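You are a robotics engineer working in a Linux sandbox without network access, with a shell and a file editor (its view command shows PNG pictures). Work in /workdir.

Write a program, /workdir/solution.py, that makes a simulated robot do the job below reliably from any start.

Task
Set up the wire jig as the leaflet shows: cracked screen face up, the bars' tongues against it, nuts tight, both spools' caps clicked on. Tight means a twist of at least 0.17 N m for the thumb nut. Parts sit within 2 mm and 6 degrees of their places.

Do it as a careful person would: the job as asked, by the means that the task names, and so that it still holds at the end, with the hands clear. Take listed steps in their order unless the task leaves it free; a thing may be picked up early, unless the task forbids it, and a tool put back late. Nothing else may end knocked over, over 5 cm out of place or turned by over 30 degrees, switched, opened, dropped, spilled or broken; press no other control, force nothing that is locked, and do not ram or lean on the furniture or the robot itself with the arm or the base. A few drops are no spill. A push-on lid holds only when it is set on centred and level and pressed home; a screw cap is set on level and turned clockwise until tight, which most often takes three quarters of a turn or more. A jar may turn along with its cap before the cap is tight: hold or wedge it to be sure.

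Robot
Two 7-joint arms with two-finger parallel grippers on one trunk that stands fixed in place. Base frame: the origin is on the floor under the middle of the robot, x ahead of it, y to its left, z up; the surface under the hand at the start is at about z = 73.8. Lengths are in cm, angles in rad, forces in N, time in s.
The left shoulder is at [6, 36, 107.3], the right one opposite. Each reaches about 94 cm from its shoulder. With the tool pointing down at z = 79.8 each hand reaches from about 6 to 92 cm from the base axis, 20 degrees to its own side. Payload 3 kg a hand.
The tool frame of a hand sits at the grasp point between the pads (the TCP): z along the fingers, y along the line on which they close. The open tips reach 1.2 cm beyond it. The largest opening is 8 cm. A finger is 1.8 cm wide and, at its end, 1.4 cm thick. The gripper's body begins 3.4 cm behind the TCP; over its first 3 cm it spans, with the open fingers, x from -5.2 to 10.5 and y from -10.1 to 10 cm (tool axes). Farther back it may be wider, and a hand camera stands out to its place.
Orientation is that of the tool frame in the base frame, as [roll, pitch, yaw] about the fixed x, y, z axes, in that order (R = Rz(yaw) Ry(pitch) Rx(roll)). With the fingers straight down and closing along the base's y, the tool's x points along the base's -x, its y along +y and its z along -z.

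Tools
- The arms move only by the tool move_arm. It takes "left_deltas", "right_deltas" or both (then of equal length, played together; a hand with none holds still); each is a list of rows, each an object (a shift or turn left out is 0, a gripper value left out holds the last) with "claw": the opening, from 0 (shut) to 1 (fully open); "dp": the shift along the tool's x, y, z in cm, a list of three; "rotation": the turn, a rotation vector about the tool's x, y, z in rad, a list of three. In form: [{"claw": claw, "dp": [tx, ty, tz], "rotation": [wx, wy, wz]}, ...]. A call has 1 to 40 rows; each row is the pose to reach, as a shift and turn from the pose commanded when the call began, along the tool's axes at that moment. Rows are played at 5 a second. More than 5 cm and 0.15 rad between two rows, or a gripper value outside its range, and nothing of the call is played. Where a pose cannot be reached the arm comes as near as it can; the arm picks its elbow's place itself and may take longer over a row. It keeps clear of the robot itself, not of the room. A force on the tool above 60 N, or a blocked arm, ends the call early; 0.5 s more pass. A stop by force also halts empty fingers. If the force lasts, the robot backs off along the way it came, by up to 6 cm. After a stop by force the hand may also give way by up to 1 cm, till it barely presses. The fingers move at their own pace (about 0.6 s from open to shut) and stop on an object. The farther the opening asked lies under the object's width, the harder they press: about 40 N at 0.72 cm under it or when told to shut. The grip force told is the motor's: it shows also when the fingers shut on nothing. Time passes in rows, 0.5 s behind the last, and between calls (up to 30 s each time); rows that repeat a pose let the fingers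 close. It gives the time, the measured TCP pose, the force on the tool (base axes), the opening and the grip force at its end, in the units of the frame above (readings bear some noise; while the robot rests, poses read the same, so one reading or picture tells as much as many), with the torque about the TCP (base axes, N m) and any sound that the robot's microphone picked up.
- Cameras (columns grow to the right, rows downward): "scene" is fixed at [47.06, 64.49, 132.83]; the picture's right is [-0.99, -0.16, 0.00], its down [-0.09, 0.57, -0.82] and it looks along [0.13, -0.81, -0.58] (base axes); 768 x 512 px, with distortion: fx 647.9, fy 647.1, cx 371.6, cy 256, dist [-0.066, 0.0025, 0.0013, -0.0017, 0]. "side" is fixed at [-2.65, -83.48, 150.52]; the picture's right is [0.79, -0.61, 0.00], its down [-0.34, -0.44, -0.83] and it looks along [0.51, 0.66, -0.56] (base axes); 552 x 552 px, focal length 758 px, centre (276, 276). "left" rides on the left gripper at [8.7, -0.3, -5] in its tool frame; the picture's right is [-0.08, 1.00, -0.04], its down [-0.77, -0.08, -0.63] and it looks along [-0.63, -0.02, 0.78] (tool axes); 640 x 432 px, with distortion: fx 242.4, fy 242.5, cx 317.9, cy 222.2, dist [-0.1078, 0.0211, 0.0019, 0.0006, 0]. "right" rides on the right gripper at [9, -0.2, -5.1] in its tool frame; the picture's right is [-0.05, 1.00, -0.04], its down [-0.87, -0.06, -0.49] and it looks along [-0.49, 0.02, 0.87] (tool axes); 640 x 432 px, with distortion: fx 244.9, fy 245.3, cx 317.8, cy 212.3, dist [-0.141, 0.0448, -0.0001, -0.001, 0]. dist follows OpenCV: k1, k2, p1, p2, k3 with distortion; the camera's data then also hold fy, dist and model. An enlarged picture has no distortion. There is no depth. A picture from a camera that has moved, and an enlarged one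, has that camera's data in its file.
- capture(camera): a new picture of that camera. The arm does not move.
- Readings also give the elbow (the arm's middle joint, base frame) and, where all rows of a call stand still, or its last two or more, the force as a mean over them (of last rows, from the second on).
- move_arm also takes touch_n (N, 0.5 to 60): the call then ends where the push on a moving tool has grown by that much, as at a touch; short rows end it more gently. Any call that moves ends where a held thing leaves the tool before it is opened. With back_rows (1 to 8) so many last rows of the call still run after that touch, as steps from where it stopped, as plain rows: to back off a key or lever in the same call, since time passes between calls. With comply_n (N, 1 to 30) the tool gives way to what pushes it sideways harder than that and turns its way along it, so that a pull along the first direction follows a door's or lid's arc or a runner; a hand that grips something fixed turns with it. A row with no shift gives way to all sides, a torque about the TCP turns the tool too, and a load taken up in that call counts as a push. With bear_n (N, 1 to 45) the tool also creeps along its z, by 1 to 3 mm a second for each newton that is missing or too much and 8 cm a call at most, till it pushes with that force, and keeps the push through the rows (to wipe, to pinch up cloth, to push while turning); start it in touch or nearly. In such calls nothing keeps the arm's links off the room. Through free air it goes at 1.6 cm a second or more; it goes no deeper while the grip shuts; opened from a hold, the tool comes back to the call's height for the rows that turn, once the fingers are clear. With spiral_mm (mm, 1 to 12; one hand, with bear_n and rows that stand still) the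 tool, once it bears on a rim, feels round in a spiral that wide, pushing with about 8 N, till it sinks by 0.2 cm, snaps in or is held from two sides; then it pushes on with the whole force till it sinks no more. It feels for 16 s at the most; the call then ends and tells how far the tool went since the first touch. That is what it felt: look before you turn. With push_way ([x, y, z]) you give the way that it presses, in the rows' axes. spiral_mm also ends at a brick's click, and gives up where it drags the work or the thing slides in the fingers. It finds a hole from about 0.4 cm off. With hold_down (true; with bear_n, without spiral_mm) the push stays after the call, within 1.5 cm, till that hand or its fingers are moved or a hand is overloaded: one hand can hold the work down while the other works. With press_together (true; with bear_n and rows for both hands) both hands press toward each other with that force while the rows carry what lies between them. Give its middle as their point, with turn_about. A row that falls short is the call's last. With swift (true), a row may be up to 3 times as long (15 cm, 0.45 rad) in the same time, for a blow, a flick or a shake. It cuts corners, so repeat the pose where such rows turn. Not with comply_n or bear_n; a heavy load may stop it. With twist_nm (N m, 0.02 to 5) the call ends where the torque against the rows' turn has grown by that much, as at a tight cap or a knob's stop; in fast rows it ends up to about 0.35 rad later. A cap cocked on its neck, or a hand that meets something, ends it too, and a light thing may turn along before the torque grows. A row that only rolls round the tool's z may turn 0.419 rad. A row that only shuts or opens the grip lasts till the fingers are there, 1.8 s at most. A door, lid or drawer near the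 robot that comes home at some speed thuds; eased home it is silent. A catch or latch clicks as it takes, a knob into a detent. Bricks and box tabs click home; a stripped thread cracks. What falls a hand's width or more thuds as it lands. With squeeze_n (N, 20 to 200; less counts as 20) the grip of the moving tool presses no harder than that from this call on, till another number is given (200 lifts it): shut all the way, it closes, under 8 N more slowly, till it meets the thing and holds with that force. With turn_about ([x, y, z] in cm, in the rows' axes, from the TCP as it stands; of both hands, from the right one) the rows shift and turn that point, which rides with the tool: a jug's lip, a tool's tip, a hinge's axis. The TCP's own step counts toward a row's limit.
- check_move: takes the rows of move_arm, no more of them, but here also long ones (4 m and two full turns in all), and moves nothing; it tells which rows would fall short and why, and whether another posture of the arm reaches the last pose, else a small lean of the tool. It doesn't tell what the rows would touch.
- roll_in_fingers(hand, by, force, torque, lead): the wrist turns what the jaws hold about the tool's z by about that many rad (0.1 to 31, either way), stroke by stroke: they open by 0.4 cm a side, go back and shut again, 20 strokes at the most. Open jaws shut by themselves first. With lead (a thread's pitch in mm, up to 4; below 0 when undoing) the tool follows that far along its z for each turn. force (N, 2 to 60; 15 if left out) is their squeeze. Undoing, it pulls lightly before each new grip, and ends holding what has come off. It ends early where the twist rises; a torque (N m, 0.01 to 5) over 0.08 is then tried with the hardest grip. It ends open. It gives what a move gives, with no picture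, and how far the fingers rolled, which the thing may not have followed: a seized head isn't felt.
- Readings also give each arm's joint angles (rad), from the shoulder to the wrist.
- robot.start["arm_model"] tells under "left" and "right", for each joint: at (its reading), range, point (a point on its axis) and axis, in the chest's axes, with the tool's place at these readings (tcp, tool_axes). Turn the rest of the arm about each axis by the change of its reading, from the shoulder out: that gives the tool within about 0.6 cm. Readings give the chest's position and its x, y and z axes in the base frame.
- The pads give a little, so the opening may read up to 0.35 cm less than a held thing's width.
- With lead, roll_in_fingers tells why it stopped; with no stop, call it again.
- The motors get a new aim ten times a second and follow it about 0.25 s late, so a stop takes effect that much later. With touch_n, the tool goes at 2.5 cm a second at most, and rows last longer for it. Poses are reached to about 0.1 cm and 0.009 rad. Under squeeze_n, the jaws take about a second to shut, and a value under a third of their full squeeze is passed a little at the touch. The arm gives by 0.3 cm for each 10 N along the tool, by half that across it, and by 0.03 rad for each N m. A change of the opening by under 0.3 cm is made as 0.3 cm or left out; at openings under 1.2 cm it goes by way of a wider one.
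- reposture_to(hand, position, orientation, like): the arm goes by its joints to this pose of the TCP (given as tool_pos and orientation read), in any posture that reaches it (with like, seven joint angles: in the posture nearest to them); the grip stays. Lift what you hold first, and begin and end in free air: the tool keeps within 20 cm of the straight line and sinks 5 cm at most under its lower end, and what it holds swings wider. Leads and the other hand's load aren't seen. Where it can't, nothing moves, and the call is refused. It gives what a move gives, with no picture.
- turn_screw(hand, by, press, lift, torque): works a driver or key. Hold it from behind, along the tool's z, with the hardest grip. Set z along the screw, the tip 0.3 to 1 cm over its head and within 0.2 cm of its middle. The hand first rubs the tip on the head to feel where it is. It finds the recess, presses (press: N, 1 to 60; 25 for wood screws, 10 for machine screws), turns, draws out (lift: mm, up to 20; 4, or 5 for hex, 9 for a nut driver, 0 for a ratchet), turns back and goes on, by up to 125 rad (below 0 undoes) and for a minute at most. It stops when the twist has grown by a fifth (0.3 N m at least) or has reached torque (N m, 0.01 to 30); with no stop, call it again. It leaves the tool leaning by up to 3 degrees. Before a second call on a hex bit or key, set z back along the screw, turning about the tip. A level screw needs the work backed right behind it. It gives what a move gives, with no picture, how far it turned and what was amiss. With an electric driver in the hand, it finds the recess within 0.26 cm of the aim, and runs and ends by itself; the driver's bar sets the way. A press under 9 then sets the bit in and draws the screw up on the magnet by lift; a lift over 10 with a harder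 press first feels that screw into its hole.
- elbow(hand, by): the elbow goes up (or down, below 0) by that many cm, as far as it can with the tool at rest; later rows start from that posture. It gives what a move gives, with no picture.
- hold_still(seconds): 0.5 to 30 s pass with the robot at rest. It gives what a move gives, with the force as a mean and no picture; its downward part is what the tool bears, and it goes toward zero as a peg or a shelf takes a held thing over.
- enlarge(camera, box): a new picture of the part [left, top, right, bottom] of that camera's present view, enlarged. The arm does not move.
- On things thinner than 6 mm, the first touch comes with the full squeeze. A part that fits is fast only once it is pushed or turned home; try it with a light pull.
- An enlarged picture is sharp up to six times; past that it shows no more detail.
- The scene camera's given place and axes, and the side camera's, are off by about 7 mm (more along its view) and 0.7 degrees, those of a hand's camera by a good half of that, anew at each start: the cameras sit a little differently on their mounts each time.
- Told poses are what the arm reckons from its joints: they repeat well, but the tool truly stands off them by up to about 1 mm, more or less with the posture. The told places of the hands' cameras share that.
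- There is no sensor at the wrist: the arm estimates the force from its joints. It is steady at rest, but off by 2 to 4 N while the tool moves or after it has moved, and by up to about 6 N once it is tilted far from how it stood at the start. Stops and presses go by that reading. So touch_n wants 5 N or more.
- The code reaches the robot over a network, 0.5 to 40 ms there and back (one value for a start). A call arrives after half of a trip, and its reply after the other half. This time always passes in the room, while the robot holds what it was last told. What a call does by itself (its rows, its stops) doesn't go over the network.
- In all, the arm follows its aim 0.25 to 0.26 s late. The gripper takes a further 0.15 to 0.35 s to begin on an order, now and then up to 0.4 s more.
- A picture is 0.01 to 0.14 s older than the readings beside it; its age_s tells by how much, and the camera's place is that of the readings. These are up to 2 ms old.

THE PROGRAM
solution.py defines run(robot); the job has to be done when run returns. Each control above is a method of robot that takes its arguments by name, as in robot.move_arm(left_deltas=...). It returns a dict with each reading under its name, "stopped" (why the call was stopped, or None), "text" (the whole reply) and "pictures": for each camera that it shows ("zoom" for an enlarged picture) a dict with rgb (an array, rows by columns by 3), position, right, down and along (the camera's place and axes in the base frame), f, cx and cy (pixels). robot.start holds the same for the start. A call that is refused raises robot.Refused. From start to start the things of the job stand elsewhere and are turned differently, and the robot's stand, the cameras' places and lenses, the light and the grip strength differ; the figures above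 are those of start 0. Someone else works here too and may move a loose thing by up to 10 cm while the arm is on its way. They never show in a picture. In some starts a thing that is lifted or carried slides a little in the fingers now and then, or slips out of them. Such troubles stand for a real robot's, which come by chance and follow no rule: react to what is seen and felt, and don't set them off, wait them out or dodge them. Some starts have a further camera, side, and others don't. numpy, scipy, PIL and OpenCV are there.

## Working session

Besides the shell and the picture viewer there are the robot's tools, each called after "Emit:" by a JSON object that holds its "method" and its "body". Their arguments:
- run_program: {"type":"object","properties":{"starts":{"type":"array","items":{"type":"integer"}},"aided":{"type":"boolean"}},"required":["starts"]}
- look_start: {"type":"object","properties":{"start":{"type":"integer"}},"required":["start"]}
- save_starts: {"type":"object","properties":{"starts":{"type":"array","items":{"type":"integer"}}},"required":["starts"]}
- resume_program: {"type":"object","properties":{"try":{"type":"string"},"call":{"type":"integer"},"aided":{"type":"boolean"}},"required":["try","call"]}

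Start 0 reads:
clock: 0.0
left_tool_pos: [59.18, 10.17, 104.6]
left_orientation: [3.141, 0.0, -3.141]
left_ft_force: [0.0, 0.0, 0.0]
left_torque: [0.0, 0.0, 0.0]
left_finger_gap: 8.0
left_gripper_force: 0.1
left_joint angles: [0.356, 0.152, 0.101, 1.941, -0.017, 1.049, 0.464]
left_elbow: [17.81, 30.69, 137.29]
right_tool_pos: [56.02, -31.13, 107.02]
right_orientation: [3.142, 0.0, -3.141]
right_ft_force: [0.0, 0.0, 0.0]
right_torque: [0.0, 0.0, 0.0]
right_finger_gap: 8.0
right_gripper_force: 0.0
right_joint angles: [0.037, -0.131, 0.058, 2.222, 0.009, 1.051, 0.089]
right_elbow: [10.0, -35.39, 139.7]
chest position: [0.01, -0.02, 107.31]
chest axes: [[1.0, 0.0, 0.0], [0.0, 1.0, 0.0], [0.0, 0.0, 1.0]]
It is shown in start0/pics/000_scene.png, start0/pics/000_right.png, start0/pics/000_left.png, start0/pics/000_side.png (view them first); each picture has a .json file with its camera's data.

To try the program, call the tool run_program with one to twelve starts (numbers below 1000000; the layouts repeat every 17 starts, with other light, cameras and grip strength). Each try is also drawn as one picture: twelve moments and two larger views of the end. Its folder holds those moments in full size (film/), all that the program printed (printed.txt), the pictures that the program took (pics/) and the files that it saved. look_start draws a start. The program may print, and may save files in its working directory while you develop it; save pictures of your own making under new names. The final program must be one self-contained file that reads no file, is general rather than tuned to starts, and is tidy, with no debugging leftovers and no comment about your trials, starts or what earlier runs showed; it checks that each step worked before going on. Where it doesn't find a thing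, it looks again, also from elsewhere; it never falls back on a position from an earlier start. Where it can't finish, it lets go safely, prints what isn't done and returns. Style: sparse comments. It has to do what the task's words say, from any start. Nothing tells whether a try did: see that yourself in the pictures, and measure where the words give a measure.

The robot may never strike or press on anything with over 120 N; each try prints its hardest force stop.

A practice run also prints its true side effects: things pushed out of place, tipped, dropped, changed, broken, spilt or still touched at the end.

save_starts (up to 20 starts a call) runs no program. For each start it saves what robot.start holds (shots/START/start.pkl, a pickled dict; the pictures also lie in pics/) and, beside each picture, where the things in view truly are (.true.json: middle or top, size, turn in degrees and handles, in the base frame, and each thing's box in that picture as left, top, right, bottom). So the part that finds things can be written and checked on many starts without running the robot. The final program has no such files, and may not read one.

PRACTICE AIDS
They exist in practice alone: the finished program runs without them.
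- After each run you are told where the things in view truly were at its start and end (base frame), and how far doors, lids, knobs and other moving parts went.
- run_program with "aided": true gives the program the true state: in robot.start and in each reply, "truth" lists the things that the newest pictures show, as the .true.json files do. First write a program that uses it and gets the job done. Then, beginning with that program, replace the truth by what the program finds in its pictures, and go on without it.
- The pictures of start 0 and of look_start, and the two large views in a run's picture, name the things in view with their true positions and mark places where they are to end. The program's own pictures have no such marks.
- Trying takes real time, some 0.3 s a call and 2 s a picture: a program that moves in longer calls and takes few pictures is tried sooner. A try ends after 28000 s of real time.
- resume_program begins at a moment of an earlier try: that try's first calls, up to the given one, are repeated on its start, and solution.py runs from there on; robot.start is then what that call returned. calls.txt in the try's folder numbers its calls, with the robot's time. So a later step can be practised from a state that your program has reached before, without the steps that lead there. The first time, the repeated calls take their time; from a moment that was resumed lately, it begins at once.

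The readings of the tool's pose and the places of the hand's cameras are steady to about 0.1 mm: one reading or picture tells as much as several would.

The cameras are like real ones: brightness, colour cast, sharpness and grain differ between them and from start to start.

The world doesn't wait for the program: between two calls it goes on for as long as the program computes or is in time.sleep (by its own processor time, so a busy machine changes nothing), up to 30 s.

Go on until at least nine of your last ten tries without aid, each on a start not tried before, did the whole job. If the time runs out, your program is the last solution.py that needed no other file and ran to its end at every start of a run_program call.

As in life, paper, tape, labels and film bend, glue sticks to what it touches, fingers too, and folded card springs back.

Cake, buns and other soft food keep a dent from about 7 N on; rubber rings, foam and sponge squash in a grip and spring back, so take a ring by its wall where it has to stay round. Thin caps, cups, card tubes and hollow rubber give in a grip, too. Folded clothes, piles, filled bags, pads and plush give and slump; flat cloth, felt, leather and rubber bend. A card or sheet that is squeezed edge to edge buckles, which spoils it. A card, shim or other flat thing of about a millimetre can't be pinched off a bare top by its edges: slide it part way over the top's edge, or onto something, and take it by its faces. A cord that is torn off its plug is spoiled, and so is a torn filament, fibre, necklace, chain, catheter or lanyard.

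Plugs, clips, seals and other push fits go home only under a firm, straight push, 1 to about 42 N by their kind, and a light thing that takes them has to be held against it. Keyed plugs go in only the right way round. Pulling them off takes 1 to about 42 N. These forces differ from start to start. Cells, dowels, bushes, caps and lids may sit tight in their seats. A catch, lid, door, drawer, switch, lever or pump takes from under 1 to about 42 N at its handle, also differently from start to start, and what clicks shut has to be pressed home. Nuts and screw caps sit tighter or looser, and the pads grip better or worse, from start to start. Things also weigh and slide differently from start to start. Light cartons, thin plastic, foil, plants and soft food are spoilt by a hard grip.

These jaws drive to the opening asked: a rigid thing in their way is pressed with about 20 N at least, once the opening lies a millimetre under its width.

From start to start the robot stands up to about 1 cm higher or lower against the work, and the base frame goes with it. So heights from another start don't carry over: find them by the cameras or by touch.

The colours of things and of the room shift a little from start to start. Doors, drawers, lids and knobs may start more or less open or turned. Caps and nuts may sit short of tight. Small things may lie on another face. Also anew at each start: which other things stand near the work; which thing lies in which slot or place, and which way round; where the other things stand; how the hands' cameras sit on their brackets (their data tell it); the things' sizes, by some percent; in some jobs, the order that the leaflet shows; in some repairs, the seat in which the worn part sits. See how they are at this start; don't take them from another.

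```bash
cd /workdir; ls -laR . | head -60; cat start0/pics/*.json; nproc; free -g; python3 -V
```

```text
.:
total 16
drwxr-xr-x  4 agent agent 4096 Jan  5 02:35 .
drwxr-xr-x 22 root  root  4096 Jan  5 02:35 ..
drwxr-xr-x  2 agent agent 4096 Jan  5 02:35 pics
drwxr-xr-x  3 agent agent 4096 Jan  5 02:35 start0

./pics:
total 8
drwxr-xr-x 2 agent agent 4096 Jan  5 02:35 .
drwxr-xr-x 4 agent agent 4096 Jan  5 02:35 ..

./start0:
total 12
drwxr-xr-x 3 agent agent 4096 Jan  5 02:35 .
drwxr-xr-x 4 agent agent 4096 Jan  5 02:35 ..
drwxr-xr-x 2 agent agent 4096 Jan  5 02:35 pics

./start0/pics:
total 1888
drwxr-xr-x 2 agent agent   4096 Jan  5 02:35 .
drwxr-xr-x 3 agent agent   4096 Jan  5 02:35 ..
-rw-r--r-- 1 agent agent    272 Jan  1  1970 000_left.json
-rw-r--r-- 1 agent agent 372797 Jan  1  1970 000_left.png
-rw-r--r-- 1 agent agent    274 Jan  1  1970 000_right.json
-rw-r--r-- 1 agent agent 442615 Jan  1  1970 000_right.png
-rw-r--r-- 1 agent agent    273 Jan  1  1970 000_scene.json
-rw-r--r-- 1 agent agent 570315 Jan  1  1970 000_scene.png
-rw-r--r-- 1 agent agent    197 Jan  1  1970 000_side.json
-rw-r--r-- 1 agent agent 508791 Jan  1  1970 000_side.png
{"position": [50.47, 9.93, 109.63], "right": [0.0744, 0.9966, 0.0353], "down": [0.7731, -0.08, 0.6292], "along": [0.6299, -0.0195, -0.7764], "f": 242.4, "cx": 317.9, "cy": 222.2, "fy": 242.5, "dist": [-0.1078, 0.0211, 0.0019, 0.0006, 0], "model": "radial", "age_s": 0.016}{"position": [47.11, -31.4, 112.11], "right": [0.0453, 0.9981, 0.0437], "down": [0.8715, -0.0609, 0.4865], "along": [0.4883, 0.0161, -0.8725], "f": 244.9, "cx": 317.8, "cy": 212.3, "fy": 245.3, "dist": [-0.141, 0.0448, -0.0001, -0.001, 0], "model": "radial", "age_s": 0.027}{"position": [47.06, 64.49, 132.83], "right": [-0.987, -0.1609, 0.0], "down": [-0.093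, 0.5704, -0.8161], "along": [0.1313, -0.8054, -0.5779], "f": 647.9, "cx": 371.6, "cy": 256.0, "fy": 647.1, "dist": [-0.066, 0.0025, 0.0013, -0.0017, 0], "model": "radial", "age_s": 0.042}{"position": [-2.65, -83.48, 150.52], "right": [0.7897, -0.6135, 0.0], "down": [-0.3408, -0.4387, -0.8315], "along": [0.5101, 0.6567, -0.5555], "f": 758.3, "cx": 276.0, "cy": 276.0, "age_s": 0.046}2
               total        used        free      shared  buff/cache   available
Mem:               3           0           3           0           0           3
Swap:              0           0           0
Python 3.13.15
```

View /workdir/start0/pics/000_scene.png

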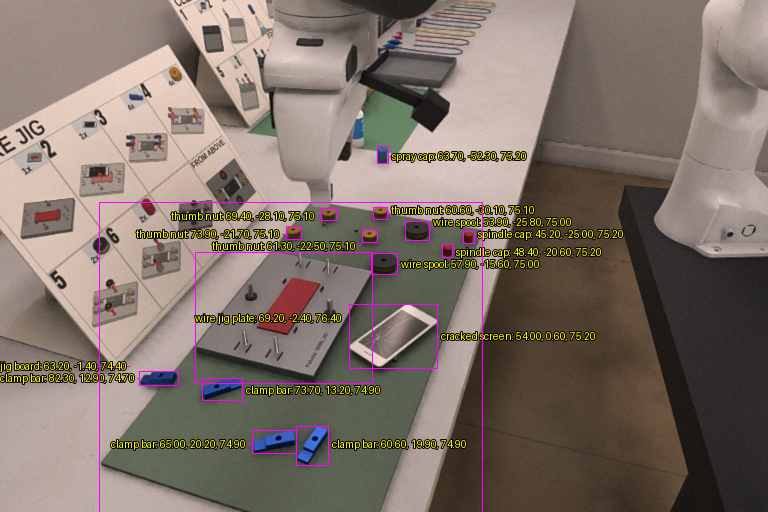

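View /workdir/start0/pics/000_right.png

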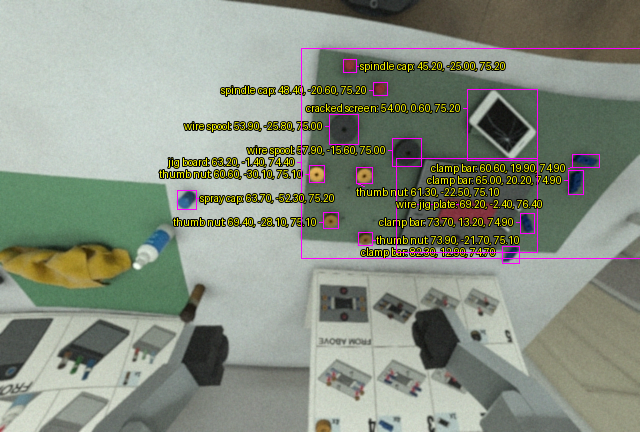

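View /workdir/start0/pics/000_left.png

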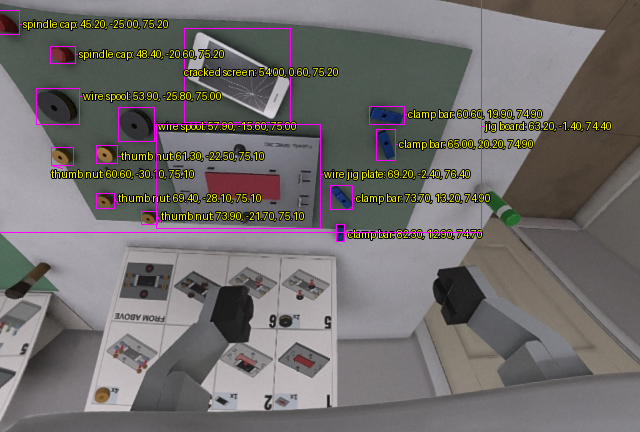

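View /workdir/start0/pics/000_side.png

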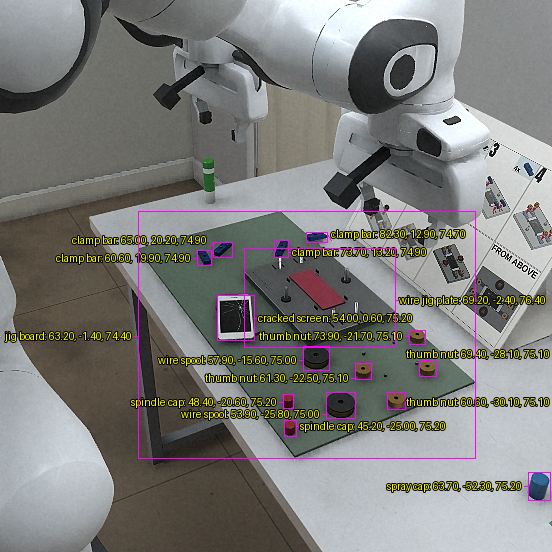

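Emit:
{"method": "save_starts", "body": {"starts": [0,1,2,3,4,5,6,7,8,9,10,11,12,13,14,15,16]}}

```text
shots/0: start.pkl, pics/000_scene.true.json, pics/000_right.true.json, pics/000_left.true.json, pics/000_side.true.json
shots/1: start.pkl, pics/000_scene.true.json, pics/000_right.true.json, pics/000_left.true.json, pics/000_side.true.json
shots/2: start.pkl, pics/000_scene.true.json, pics/000_right.true.json, pics/000_left.true.json, pics/000_side.true.json
shots/3: start.pkl, pics/000_scene.true.json, pics/000_right.true.json, pics/000_left.true.json, pics/000_side.true.json
shots/4: start.pkl, pics/000_scene.true.json, pics/000_right.true.json, pics/000_left.true.json, pics/000_side.true.json
shots/5: start.pkl, pics/000_scene.true.json, pics/000_right.true.json, pics/000_left.true.json, pics/000_side.true.json
shots/6: start.pkl, pics/000_scene.true.json, pics/000_right.true.json, pics/000_left.true.json, pics/000_side.true.json
shots/7: start.pkl, pics/000_scene.true.json, pics/000_right.true.json, pics/000_left.true.json, pics/000_side.true.json
shots/8: start.pkl, pics/000_scene.true.json, pics/000_right.true.json, pics/000_left.true.json, pics/000_side.true.json
shots/9: start.pkl, pics/000_scene.true.json, pics/000_right.true.json, pics/000_left.true.json, pics/000_side.true.json
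shots/10: start.pkl, pics/000_scene.true.json, pics/000_right.true.json, pics/000_left.true.json, pics/000_side.true.json
shots/11: start.pkl, pics/000_scene.true.json, pics/000_right.true.json, pics/000_left.true.json, pics/000_side.true.json
shots/12: start.pkl, pics/000_scene.true.json, pics/000_right.true.json, pics/000_left.true.json, pics/000_side.true.json
shots/13: start.pkl, pics/000_scene.true.json, pics/000_right.true.json, pics/000_left.true.json, pics/000_side.true.json
shots/14: start.pkl, pics/000_scene.true.json, pics/000_right.true.json, pics/000_left.true.json, pics/000_side.true.json
shots/15: start.pkl, pics/000_scene.true.json, pics/000_right.true.json, pics/000_left.true.json, pics/000_side.true.json
shots/16: start.pkl, pics/000_scene.true.json, pics/000_right.true.json, pics/000_left.true.json, pics/000_side.true.json
```

```bash
cd /workdir; cat > solution.py <<'EOF'
import pickle, json
import numpy as np
def run(robot):
    s = robot.start
    print({k: v for k, v in s.items() if k != 'pictures'})
    print(dir(robot))
    for cam, box in [('scene',[0,40,280,360]),('scene',[0,130,140,260]),('scene',[110,50,230,180]),('scene',[150,130,270,250]),('scene',[50,190,210,340]),('scene',[190,240,390,390]),
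                     ('scene',[240,410,340,480]),('scene',[310,195,490,285]),('left',[110,245,230,335]),('left',[215,245,340,335]),('right',[310,270,420,350]),('right',[305,345,430,432]),('left',[150,115,330,235]),('side',[235,240,405,360])]:
        r = robot.enlarge(camera=cam, box=box)
        p = r['pictures']['zoom']
        print({k: (v if k!='rgb' else v.shape) for k, v in p.items()})
    print(r['text'])
EOF
```

```text
(no output)
```

Emit:
{"method": "run_program", "body": {"starts": [0], "aided": true}}

```text
start 0: the program ran to its end; ended at 0 s after 14 calls; force stops 0; side effects: none; picture: runs/002_start0/film.png
truly, at the start (base frame, cm): cracked screen middle [54.0, 0.6, 75.2], turned -33.0 degrees; clamp bar middle [82.3, 12.9, 74.7], turned -179.0 degrees; clamp bar middle [73.7, 13.2, 74.9], turned 36.0 degrees; clamp bar middle [65.0, 20.2, 74.9], turned -156.0 degrees; clamp bar middle [60.6, 19.9, 74.9], turned -107.0 degrees; wire spool middle [57.9, -15.6, 75.0], turned -37.0 degrees; wire spool middle [53.9, -25.8, 75.0], turned 82.0 degrees; thumb nut middle [73.9, -21.7, 75.1], turned -139.0 degrees; thumb nut middle [69.4, -28.1, 75.1], turned -37.0 degrees; thumb nut middle [61.3, -22.5, 75.1], turned -10.0 degrees; thumb nut middle [60.6, -30.1, 75.1], turned -59.0 degrees; spindle cap middle [48.4, -20.6, 75.2], turned -31.0 degrees; spindle cap middle [45.2, -25.0, 75.2], turned 158.0 degrees; jig board middle [63.2, -1.4, 74.4], turned -99.0 degrees; wire jig plate middle [69.2, -2.4, 76.4], turned -99.0 degrees; spray cap middle [63.7, -52.3, 75.2], turned 26.0 degrees
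truly, at the end (base frame, cm): cracked screen middle [54.0, 0.6, 75.2], turned -33.0 degrees; clamp bar middle [82.3, 12.9, 74.7], turned -179.0 degrees; clamp bar middle [73.7, 13.2, 74.9], turned 36.0 degrees; clamp bar middle [65.0, 20.2, 74.9], turned -156.0 degrees; clamp bar middle [60.6, 19.9, 74.9], turned -107.0 degrees; wire spool middle [57.9, -15.6, 75.0], turned -37.0 degrees; wire spool middle [53.9, -25.8, 75.0], turned 82.0 degrees; thumb nut middle [73.9, -21.7, 75.1], turned -139.0 degrees; thumb nut middle [69.4, -28.1, 75.1], turned -37.0 degrees; thumb nut middle [61.3, -22.5, 75.1], turned -10.0 degrees; thumb nut middle [60.6, -30.1, 75.1], turned -59.0 degrees; spindle cap middle [48.4, -20.6, 75.2], turned -31.0 degrees; spindle cap middle [45.2, -25.0, 75.2], turned 158.0 degrees; jig board middle [63.2, -1.4, 74.4], turned -99.0 degrees; wire jig plate middle [69.2, -2.4, 76.4], turned -99.0 degrees; spray cap middle [63.7, -52.3, 75.2], turned 26.0 degrees
ray([-0.093 ,  0.5704, -0.8161]), 'along': array([ 0.1313, -0.8054, -0.5779]), 'f': 2173.6, 'cx': 1203.4, 'cy': 226.1, 'age_s': 0.015, 'rgb': (512, 768, 3)}
{'position': array([ 47.06,  64.49, 132.83]), 'right': array([-0.987 , -0.1609,  0.    ]), 'down': array([-0.093 ,  0.5704, -0.8161]), 'along': array([ 0.1313, -0.8054, -0.5779]), 'f': 2196.1, 'cx': 662.1, 'cy': 54.6, 'age_s': 0.035, 'rgb': (512, 768, 3)}
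{'position': array([ 47.06,  64.49, 132.83]), 'right': array([-0.987 , -0.1609,  0.    ]), 'down': array([-0.093 ,  0.5704, -0.8161]), 'along': array([ 0.1313, -0.8054, -0.5779]), 'f': 4634.4, 'cx': 971.6, 'cy': -1106.0, 'age_s': 0.022, 'rgb': (512, 768, 3)}
{'position': array([ 47.06,  64.49, 132.83]), 'right': array([-0.987 , -0.1609,  0.    ]), 'down': array([-0.093 ,  0.5704, -0.8161]), 'along': array([ 0.1313, -0.8054, -0.5779]), 'f': 2755.9, 'cx': 262.3, 'cy': 324.5, 'age_s': 0.042, 'rgb': (512, 768, 3)}
{'position': array([ 50.46,   9.93, 109.62]), 'right': array([0.0748, 0.9966, 0.0354]), 'down': array([ 0.7734, -0.0804,  0.6287]), 'along': array([ 0.6295, -0.0196, -0.7768]), 'f': 1044.2, 'cx': 1008.0, 'cy': -99.6, 'age_s': 0.036, 'rgb': (435, 640, 3)}
{'position': array([ 50.46,   9.93, 109.62]), 'right': array([0.0748, 0.9966, 0.0354]), 'down': array([ 0.7734, -0.0804,  0.6287]), 'along': array([ 0.6295, -0.0196, -0.7768]), 'f': 1115.1, 'cx': 515.0, 'cy': -105.1, 'age_s': 0.023, 'rgb': (435, 640, 3)}
{'position': array([ 47.1 , -31.38, 112.1 ]), 'right': array([0.0448, 0.9981, 0.0437]), 'down': array([ 0.8718, -0.0604,  0.4861]), 'along': array([ 0.4878,  0.0163, -0.8728]), 'f': 1195.1, 'cx': 72.1, 'cy': -283.5, 'age_s': 0.02, 'rgb': (435, 640, 3)}
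{'position': array([ 47.1 , -31.38, 112.1 ]), 'right': array([0.0449, 0.9981, 0.0437]), 'down': array([ 0.8718, -0.0605,  0.4861]), 'along': array([ 0.4878,  0.0163, -0.8728]), 'f': 988.0, 'cx': 93.3, 'cy': -557.5, 'age_s': 0.04, 'rgb': (435, 640, 3)}
{'position': array([ 50.46,   9.93, 109.62]), 'right': array([0.0747, 0.9966, 0.0354]), 'down': array([ 0.7734, -0.0803,  0.6288]), 'along': array([ 0.6295, -0.0196, -0.7767]), 'f': 799.7, 'cx': 599.1, 'cy': 387.3, 'age_s': 0.016, 'rgb': (435, 640, 3)}
{'position': array([ -2.65, -83.48, 150.52]), 'right': array([ 0.7897, -0.6135,  0.    ]), 'down': array([-0.3408, -0.4387, -0.8315]), 'along': array([ 0.5101,  0.6567, -0.5555]), 'f': 2462.3, 'cx': 133.1, 'cy': 198.1, 'age_s': 0.023, 'rgb': (552, 552, 3)}
3.25 times; it has an f, cx and cy of its own
```

```bash
cd /workdir; ls -R runs | head -60; head -c 9000 runs/002_start0/printed.txt; echo; cat shots/0/pics/000_scene.true.json
```

```text
runs:
002_start0

runs/002_start0:
calls.txt
film
film.png
pics
printed.txt
solution.py

runs/002_start0/film:
00_0s.png
01_0s.png
02_0s.png
03_0s.png
04_0s.png
05_0s.png
06_0s.png
07_0s.png
08_0s.png
09_0s.png
10_0s.png
11_0s.png

runs/002_start0/pics:
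000_left.json
000_left.png
000_right.json
000_right.png
000_scene.json
000_scene.png
000_side.json
000_side.png
001_zoom.json
001_zoom.png
002_zoom.json
002_zoom.png
003_zoom.json
003_zoom.png
004_zoom.json
004_zoom.png
005_zoom.json
005_zoom.png
006_zoom.json
006_zoom.png
007_zoom.json
007_zoom.png
008_zoom.json
008_zoom.png
009_zoom.json
009_zoom.png
010_zoom.json
010_zoom.png
011_zoom.json
011_zoom.png
012_zoom.json
012_zoom.png
013_zoom.json
013_zoom.png
{'stopped': None, 'text': 'clock: 0.0\nleft_tool_pos: [59.18, 10.17, 104.6]\nleft_orientation: [3.141, 0.0, -3.141]\nleft_ft_force: [0.0, 0.0, 0.0]\nleft_torque: [0.0, 0.0, 0.0]\nleft_finger_gap: 8.0\nleft_gripper_force: 0.1\nleft_joint angles: [0.356, 0.152, 0.101, 1.941, -0.017, 1.049, 0.464]\nleft_elbow: [17.81, 30.69, 137.29]\nright_tool_pos: [56.02, -31.13, 107.02]\nright_orientation: [3.142, 0.0, -3.141]\nright_ft_force: [0.0, 0.0, 0.0]\nright_torque: [0.0, 0.0, 0.0]\nright_finger_gap: 8.0\nright_gripper_force: 0.0\nright_joint angles: [0.037, -0.131, 0.058, 2.222, 0.009, 1.051, 0.089]\nright_elbow: [10.0, -35.39, 139.7]\nchest position: [0.01, -0.02, 107.31]\nchest axes: [[1.0, 0.0, 0.0], [0.0, 1.0, 0.0], [0.0, 0.0, 1.0]]', 'clock': 0.0, 'left_tool_pos': [59.18, 10.17, 104.6], 'left_orientation': [3.141, 0.0, -3.141], 'left_ft_force': [0.0, 0.0, 0.0], 'left_torque': [0.0, 0.0, 0.0], 'left_finger_gap': 8.0, 'left_gripper_force': 0.1, 'left_joint angles': [0.356, 0.152, 0.101, 1.941, -0.017, 1.049, 0.464], 'left_elbow': [17.81, 30.69, 137.29], 'right_tool_pos': [56.02, -31.13, 107.02], 'right_orientation': [3.142, 0.0, -3.141], 'right_ft_force': [0.0, 0.0, 0.0], 'right_torque': [0.0, 0.0, 0.0], 'right_finger_gap': 8.0, 'right_gripper_force': 0.0, 'right_joint angles': [0.037, -0.131, 0.058, 2.222, 0.009, 1.051,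 0.089], 'right_elbow': [10.0, -35.39, 139.7], 'chest position': [0.01, -0.02, 107.31], 'chest axes': [[1.0, 0.0, 0.0], [0.0, 1.0, 0.0], [0.0, 0.0, 1.0]], 'truth': [{'name': 'cracked screen', 'centre': [54.0, 0.6, 75.2], 'size': [5.7, 12.1, 0.3], 'yaw': -33.0, 'tilt': 0, 'foot_top_z': [75.1, 75.3]}, {'name': 'clamp bar', 'centre': [82.3, 12.9, 74.7], 'size': [4.6, 1.4, 1.0], 'yaw': -179.0, 'tilt': 10, 'foot_top_z': [73.8, 75.6]}, {'name': 'clamp bar', 'centre': [73.7, 13.2, 74.9], 'size': [4.6, 1.4, 1.0], 'yaw': 36.0, 'tilt': 0, 'foot_top_z': [74.4, 75.4]}, {'name': 'clamp bar', 'centre': [65.0, 20.2, 74.9], 'size': [4.6, 1.4, 1.0], 'yaw': -156.0, 'tilt': 0, 'foot_top_z': [74.4, 75.4]}, {'name': 'clamp bar', 'centre': [60.6, 19.9, 74.9], 'size': [4.6, 1.4, 1.0], 'yaw': -107.0, 'tilt': 0, 'foot_top_z': [74.4, 75.4]}, {'name': 'wire spool', 'centre': [57.9, -15.6, 75.0], 'size': [4.1, 4.1, 1.3], 'yaw': -37.0, 'tilt': 0, 'foot_top_z': [74.4, 75.6]}, {'name': 'wire spool', 'centre': [53.9, -25.8, 75.0], 'size': [4.1, 4.1, 1.3], 'yaw': 82.0, 'tilt': 0, 'foot_top_z': [74.4, 75.6]}, {'name': 'thumb nut', 'centre': [73.9, -21.7, 75.1], 'size': [2.4, 2.4, 1.4], 'yaw': -139.0, 'tilt': 0, 'foot_top_z': [74.4, 75.7]}, {'name': 'thumb nut', 'centre': [69.4, -28.1, 75.1], 'size': [2.4, 2.4, 1.4], 'yaw': -37.0, 'tilt': 0, 'foot_top_z': [74.4, 75.7]}, {'name': 'thumb nut', 'centre': [61.3, -22.5, 75.1], 'size': [2.4, 2.4, 1.4], 'yaw': -10.0, 'tilt': 0, 'foot_top_z': [74.4, 75.7]}, {'name': 'thumb nut', 'centre': [60.6, -30.1, 75.1], 'size': [2.4, 2.4, 1.4], 'yaw': -59.0, 'tilt': 0, 'foot_top_z': [74.4, 75.7]}, {'name': 'spindle cap', 'centre': [48.4, -20.6, 75.2], 'size': [1.6, 1.6, 1.6], 'yaw': -31.0, 'tilt': 0, 'foot_top_z': [74.4, 75.9]}, {'name': 'spindle cap', 'centre': [45.2, -25.0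, 75.2], 'size': [1.6, 1.6, 1.6], 'yaw': 158.0, 'tilt': 0, 'foot_top_z': [74.4, 75.9]}, {'name': 'jig board', 'centre': [63.2, -1.4, 74.4], 'size': [60.5, 31.2, 1.3], 'yaw': -99.0, 'tilt': 0, 'foot_top_z': [73.8, 75.1]}, {'name': 'wire jig plate', 'centre': [69.2, -2.4, 76.4], 'size': [23.0, 16.8, 4.0], 'yaw': -99.0, 'tilt': 0, 'foot_top_z': [74.4, 78.3]}, {'name': 'spray cap', 'centre': [63.7, -52.3, 75.2], 'size': [2.2, 2.2, 2.9], 'yaw': 26.0, 'tilt': 0, 'foot_top_z': [73.8, 76.6]}], 'arm_model': {'left': {'at': [0.35552, 0.15272, 0.10105, 1.94081, -0.01745, 1.04912, 0.46443], 'range': [[-2.86234, 2.86234], [-1.72788, 1.72788], [-2.86234, 2.86234], [0.10472, 3.03687], [-2.86234, 2.86234], [-0.57596, 3.12414], [-3.64774, 2.07694]], 'point': [[6.0, 36.0, 0.0], [6.0, 36.0, 0.0], [10.51, 34.33, 31.23], [17.82, 30.72, 29.98], [51.33, 14.1, 17.99], [51.33, 14.1, 17.99], [59.19, 10.16, 7.29]], 'axis': [[0.0, 0.0, -1.0], [0.3481, 0.9375, 0.0], [-0.1426, 0.053, -0.9884], [0.4399, 0.8979, -0.0154], [-0.7751, 0.3882, 0.4986], [0.4477, 0.8942, -0.0002], [0.0003, 0.0001, 1.0]], 'slides': [False, False, False, False, False, False, False], 'tcp': [59.19, 10.16, -2.71], 'tool_axes': [[-1.0, -0.0003, 0.0003], [-0.0003, 1.0, -0.0001], [-0.0003, -0.0001, -1.0]]}, 'right': {'at': [0.03683, -0.1309, 0.05812, 2.22268, 0.00908, 1.05051, 0.08954], 'range': [[-2.86234, 2.86234], [-1.72788, 1.72788], [-2.86234, 2.86234], [0.10472, 3.03687], [-2.86234, 2.86234], [-0.57596, 3.12414], [-3.64774, 2.07694]], 'point': [[6.0, -36.0, 0.0], [6.0, -36.0, 0.0], [1.88, -36.15, 31.33], [10.02, -35.37, 32.4], [47.27, -31.93, 20.44], [47.27, -31.93, 20.44], [56.03, -31.14, 9.73]], 'axis': [[0.0, 0.0, 1.0], [-0.0368, 0.9993, 0.0], [-0.1304, -0.0048, 0.9914], [-0.0943, 0.9955, -0.0076], [0.8637, 0.0781, -0.4979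], [-0.0899, 0.996, 0.0002], [-0.0009, 0.0002, -1.0]], 'slides': [False, False, False, False, False, False, False], 'tcp': [56.02, -31.14, -0.27], 'tool_axes': [[-1.0, -0.0004, 0.0009], [-0.0004, 1.0, 0.0002], [-0.0009, 0.0002, -1.0]]}}}
['Refused', '__class__', '__copy__', '__deepcopy__', '__delattr__', '__dict__', '__dir__', '__doc__', '__eq__', '__firstlineno__', '__format__', '__ge__', '__getattr__', '__getattribute__', '__getstate__', '__gt__', '__hash__', '__init__', '__init_subclass__', '__le__', '__lt__', '__module__', '__ne__', '__new__', '__reduce__', '__reduce_ex__', '__repr__', '__setattr__', '__sizeof__', '__static_attributes__', '__str__', '__subclasshook__', '__weakref__', '_answer', '_n', 'start']
{'position': array([ 47.06,  64.49, 132.83]), 'right': array([-0.987 , -0.1609,  0.    ]), 'down': array([-0.093 ,  0.5704, -0.8161]), 'along': array([ 0.1313, -0.8054, -0.5779]), 'f': 1007.4, 'cx': 647.5, 'cy': 346.9, 'age_s': 0.025, 'rgb': (512, 768, 3)}
{'position': array([ 47.06,  64.49, 132.83]), 'right': array([-0.987 , -0.1609,  0.    ]), 'down': array([-0.093 ,  0.5704, -0.8161]), 'along': array([ 0.1313, -0.8054, -0.5779]), 'f': 2485.9, 'cx': 1560.4, 'cy': 496.9, 'age_s': 0.022, 'rgb': (512, 768, 3)}
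{'position': array([ 47.06,  64.49, 132.83]), 'right': array([-0.987 , -0.1609,  0.    ]), 'down': array([-0.093 ,  0.5704, -0.8161]), 'along': array([ 0.1313, -0.8054, -0.5779]), 'f': 2481.1, 'cx': 1165.0, 'cy': 804.6, 'age_s': 0.042, 'rgb': (512, 768, 3)}
{'position': array([ 47.06,  64.49, 132.83]), 'right': array([-0.987 , -0.1609,  0.    ]), 'down': array([-0.093 ,  0.5704, -0.8161]), 'along': array([ 0.1313, -0.8054, -0.5779]), 'f': 2731.0, 'cx': 1069.4, 'cy': 537.5, 'age_s': 0.029, 'rgb': (512, 768, 3)}
{'position': array([ 47.06,  64.49, 132.83]), 'right': array([-0.987 , -0.1609,  0.    ]), 'down': array([-0.093 ,  0.5704, -0.8161]), 'along': array([ 0.1313, -0.8054, -0.5779]), 'f': 2173.6, 'cx': 1203.4, 'cy': 226.1, 'age_s': 0.015, 'rgb': (512, 768, 3)}
{'position': array([ 47.06,  64.49, 132.83]), 'right': array([-0.987 , -0.1609,  0.    ]), 'down': array([-0.093 ,  0.5704, -0.8161]), 'along': array([ 0.1313, -0.8054, -0.5779]), 'f': 2196.1, 'cx': 662.1, 'cy': 54.6, 'age_s': 0.035, 'rgb': (512, 768, 3)}
{'position': array([ 47.06,  64.49, 132.83]), 'right': array([-0.987 , -0.1609,  0.    ]), 'down': array([-0.093 ,  0.5704, -0.8161]), 'along': array([ 0.1313, -0.8054, -0.5779]), 'f': 4634.4, 'cx': 971.6, 'cy': -1106.0, 'age_s': 0.022, 'rgb': (512, 768, 3)}
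{'position': array([ 47.06,  64.49, 132.83]), 'right': array([-0.987 , -0.1609,  0.    ]), 'down': array([-0.093 ,  0.5704, -0.8161]), 'along': array([ 0.1313, -0.8054, -0.5779]), 'f': 2755.9, 'cx': 262.3, 'cy': 324.5, 'age_s': 0.042, 'rgb': (512, 768, 3)}
{'position': array([ 50.46,   9.93, 109.62]), 'right': array([0.0748, 0.9966, 0.0354]), 'down': array([ 0.7734, -0.0804,  0.6287]), 'along': array([ 0.6295, -0.0196, -0.7768]), 'f': 1044.2, 'cx': 1008.0, 'cy': -99.6, 'age_s': 0.036, 'rgb': (435, 640, 3)}
{'position': array([ 50.46,   9.93, 109.62]), 'right': array([0.0748, 0.9966, 0.0354]), 'down': array([ 0.7734, -0.0804,  0.6287]), 'along': array([ 0.6295, -0.0196, -0.7768]), 'f': 1115.1, 'cx': 515.0, 'cy': -105.1, 'age_s': 0.023, 'rgb': (435, 640, 3)}
{'position': array([ 47.1 , -31.38, 112.1 ]), 'right': array([0.0448, 0.9981, 0.0437]), 'down': array([ 0.8718, -0.0604,  0.4861]), 'along': array([ 0.4878,  0.0163, -0.8728]), 'f': 1195.1, 'cx': 72.1, 'cy': -283.5, 'age_s': 0.02, 'rgb': (435, 640, 3)}
{'position': array([ 47.1 , -31.38, 112.1 ]), 'right': array([0.0449, 0.9981, 0.0437]), 'down': array([ 0.8718, -0.0605,  0.4861]), 'along': array([ 0.4878,  0.0163, -0.8728]), 'f': 988.0, 'cx': 93.3, 'cy': -557.5, 'age_s': 0.04, 'rgb': (435, 640, 3)}
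{'position': array([ 50.46,   9.93, 109.62]), 'right': array([0.0747, 0.9966, 0.0354]), 'down': array([ 0.7734, -0.0803,  0.6288]), 'along': array([ 0.6295, -0.0196, -0.7767]), 'f': 799.7, 'cx': 599.1, 'cy': 387.3, 'age_s': 0.016, 'rgb': (435, 640, 3)}
{'positi
{"time_s": 0.0, "things": [{"name": "cracked screen", "centre": [54.0, 0.6, 75.2], "size": [5.7, 12.1, 0.3], "yaw": -33.0, "tilt": 0, "foot_top_z": [75.1, 75.3], "box": [349, 304, 437, 368]}, {"name": "clamp bar", "centre": [82.3, 12.9, 74.7], "size": [4.6, 1.4, 1.0], "yaw": -179.0, "tilt": 10, "foot_top_z": [73.8, 75.6], "box": [139, 371, 178, 385]}, {"name": "clamp bar", "centre": [73.7, 13.2, 74.9], "size": [4.6, 1.4, 1.0], "yaw": 36.0, "tilt": 0, "foot_top_z": [74.4, 75.4], "box": [202, 378, 242, 400]}, {"name": "clamp bar", "centre": [65.0, 20.2, 74.9], "size": [4.6, 1.4, 1.0], "yaw": -156.0, "tilt": 0, "foot_top_z": [74.4, 75.4], "box": [252, 430, 296, 453]}, {"name": "clamp bar", "centre": [60.6, 19.9, 74.9], "size": [4.6, 1.4, 1.0], "yaw": -107.0, "tilt": 0, "foot_top_z": [74.4, 75.4], "box": [296, 426, 328, 465]}, {"name": "wire spool", "centre": [57.9, -15.6, 75.0], "size": [4.1, 4.1, 1.3], "yaw": -37.0, "tilt": 0, "foot_top_z": [74.4, 75.6], "box": [371, 253, 397, 274]}, {"name": "wire spool", "centre": [53.9, -25.8, 75.0], "size": [4.1, 4.1, 1.3], "yaw": 82.0, "tilt": 0, "foot_top_z": [74.4, 75.6], "box": [405, 221, 429, 240]}, {"name": "thumb nut", "centre": [73.9, -21.7, 75.1], "size": [2.4, 2.4, 1.4], "yaw": -139.0, "tilt": 0, "foot_top_z": [74.4, 75.7], "box": [286, 226, 301, 239]}, {"name": "thumb nut", "centre": [69.4, -28.1, 75.1], "size": [2.4, 2.4, 1.4], "yaw": -37.0, "tilt": 0, "foot_top_z": [74.4, 75.7], "box": [321, 208, 336, 220]}, {"name": "thumb nut", "centre": [61.3, -22.5, 75.1], "size":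 [2.4, 2.4, 1.4], "yaw": -10.0, "tilt": 0, "foot_top_z": [74.4, 75.7], "box": [362, 229, 377, 242]}, {"name": "thumb nut", "centre": [60.6, -30.1, 75.1], "size": [2.4, 2.4, 1.4], "yaw": -59.0, "tilt": 0, "foot_top_z": [74.4, 75.7], "box": [373, 207, 387, 219]}, {"name": "spindle cap", "centre": [48.4, -20.6, 75.2], "size": [1.6, 1.6, 1.6], "yaw": -31.0, "tilt": 0, "foot_top_z": [74.4, 75.9], "box": [442, 244, 452, 257]}, {"name": "spindle cap", "centre": [45.2, -25.0, 75.2], "size": [1.6, 1.6, 1.6], "yaw": 158.0, "tilt": 0, "foot_top_z": [74.4, 75.9], "box": [463, 231, 474, 243]}, {"name": "jig board", "centre": [63.2, -1.4, 74.4], "size": [60.5, 31.2, 1.3], "yaw": -99.0, "tilt": 0, "foot_top_z": [73.8, 75.1], "box": [99, 202, 482, 530]}, {"name": "wire jig plate", "centre": [69.2, -2.4, 76.4], "size": [23.0, 16.8, 4.0], "yaw": -99.0, "tilt": 0, "foot_top_z": [74.4, 78.3], "box": [195, 252, 372, 383]}, {"name": "spray cap", "centre": [63.7, -52.3, 75.2], "size": [2.2, 2.2, 2.9], "yaw": 26.0, "tilt": 0, "foot_top_z": [73.8, 76.6], "box": [377, 146, 388, 163]}]}
```

View /workdir/runs/002_start0/film.png

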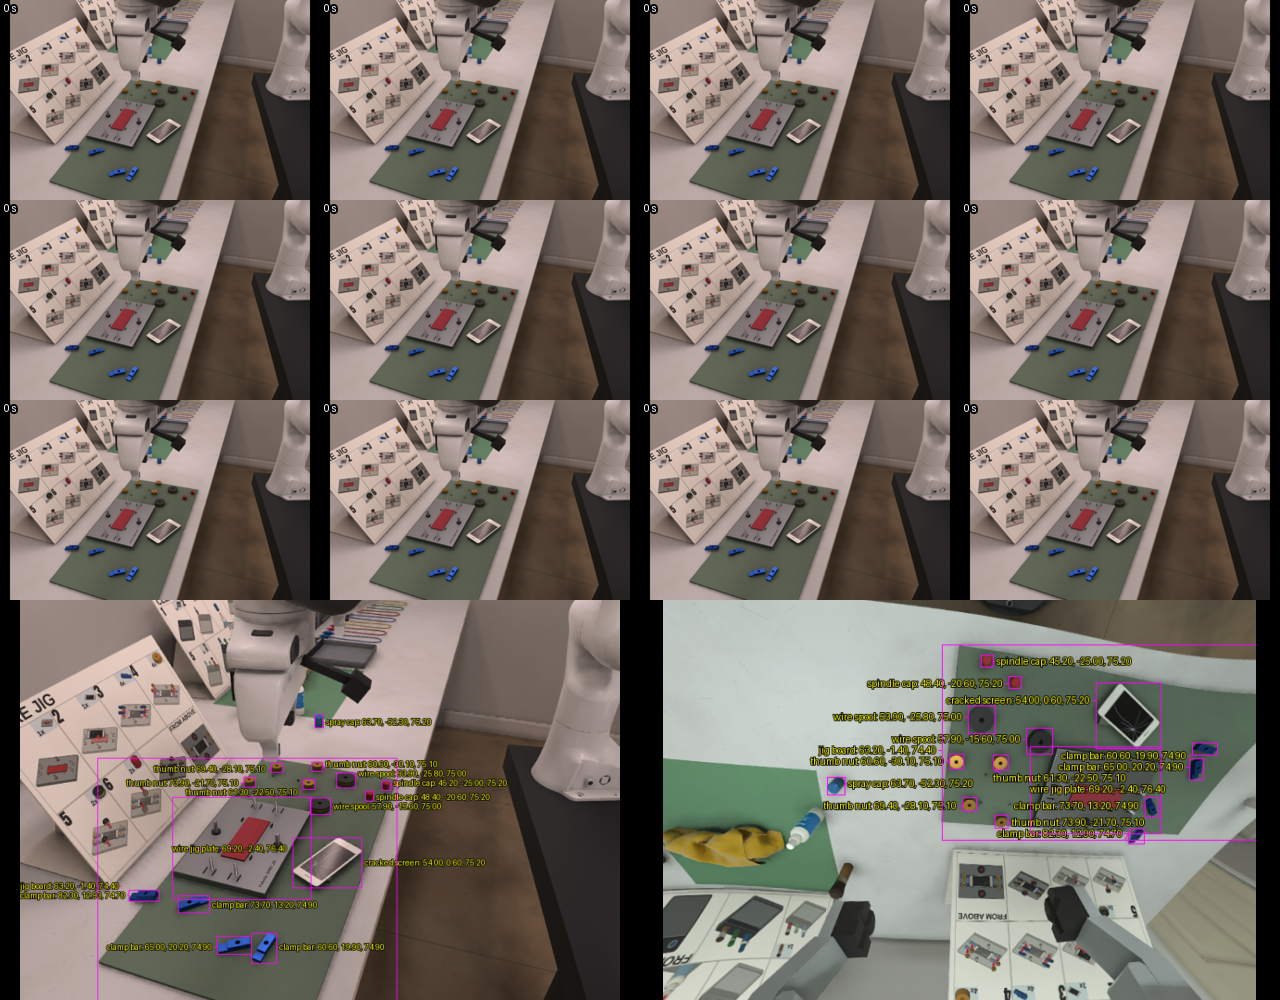

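View /workdir/runs/002_start0/pics/001_zoom.png

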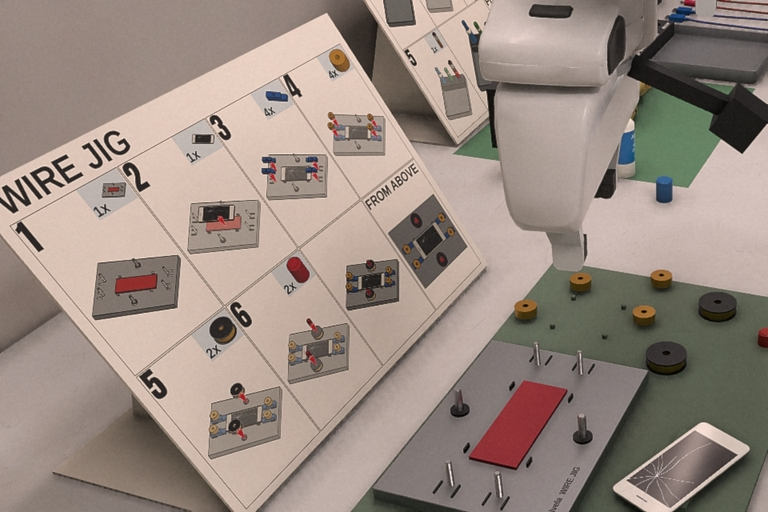

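```bash
cd /workdir; mkdir -p tools tmp; cat > tools/mont.py <<'EOF'
import sys
from PIL import Image
# usage: mont.py out cols width files...
out, cols, w = sys.argv[1], int(sys.argv[2]), int(sys.argv[3])
ims=[]
for f in sys.argv[4:]:
    rot = f.endswith('@')
    im=Image.open(f.rstrip('@')).convert('RGB')
    if rot: im=im.rotate(180)
    ims.append(im.resize((w,int(im.height*w/im.width)),Image.LANCZOS))
h=max(i.height for i in ims)
rows=(len(ims)+cols-1)//cols
M=Image.new('RGB',(cols*w,rows*h))
for k,i in enumerate(ims): M.paste(i,((k%cols)*w,(k//cols)*h))
M.save(out)
EOF
P=runs/002_start0/pics; python3 tools/mont.py tmp/a.png 2 640 $P/009_zoom.png@ $P/010_zoom.png@ $P/011_zoom.png@ $P/012_zoom.png@;  python3 tools/mont.py tmp/b.png 2 700 $P/006_zoom.png $P/007_zoom.png $P/008_zoom.png $P/013_zoom.png; cat runs/002_start0/calls.txt | head -3
```

```text
1 0.1 s enlarge
2 0.1 s enlarge
3 0.1 s enlarge
```

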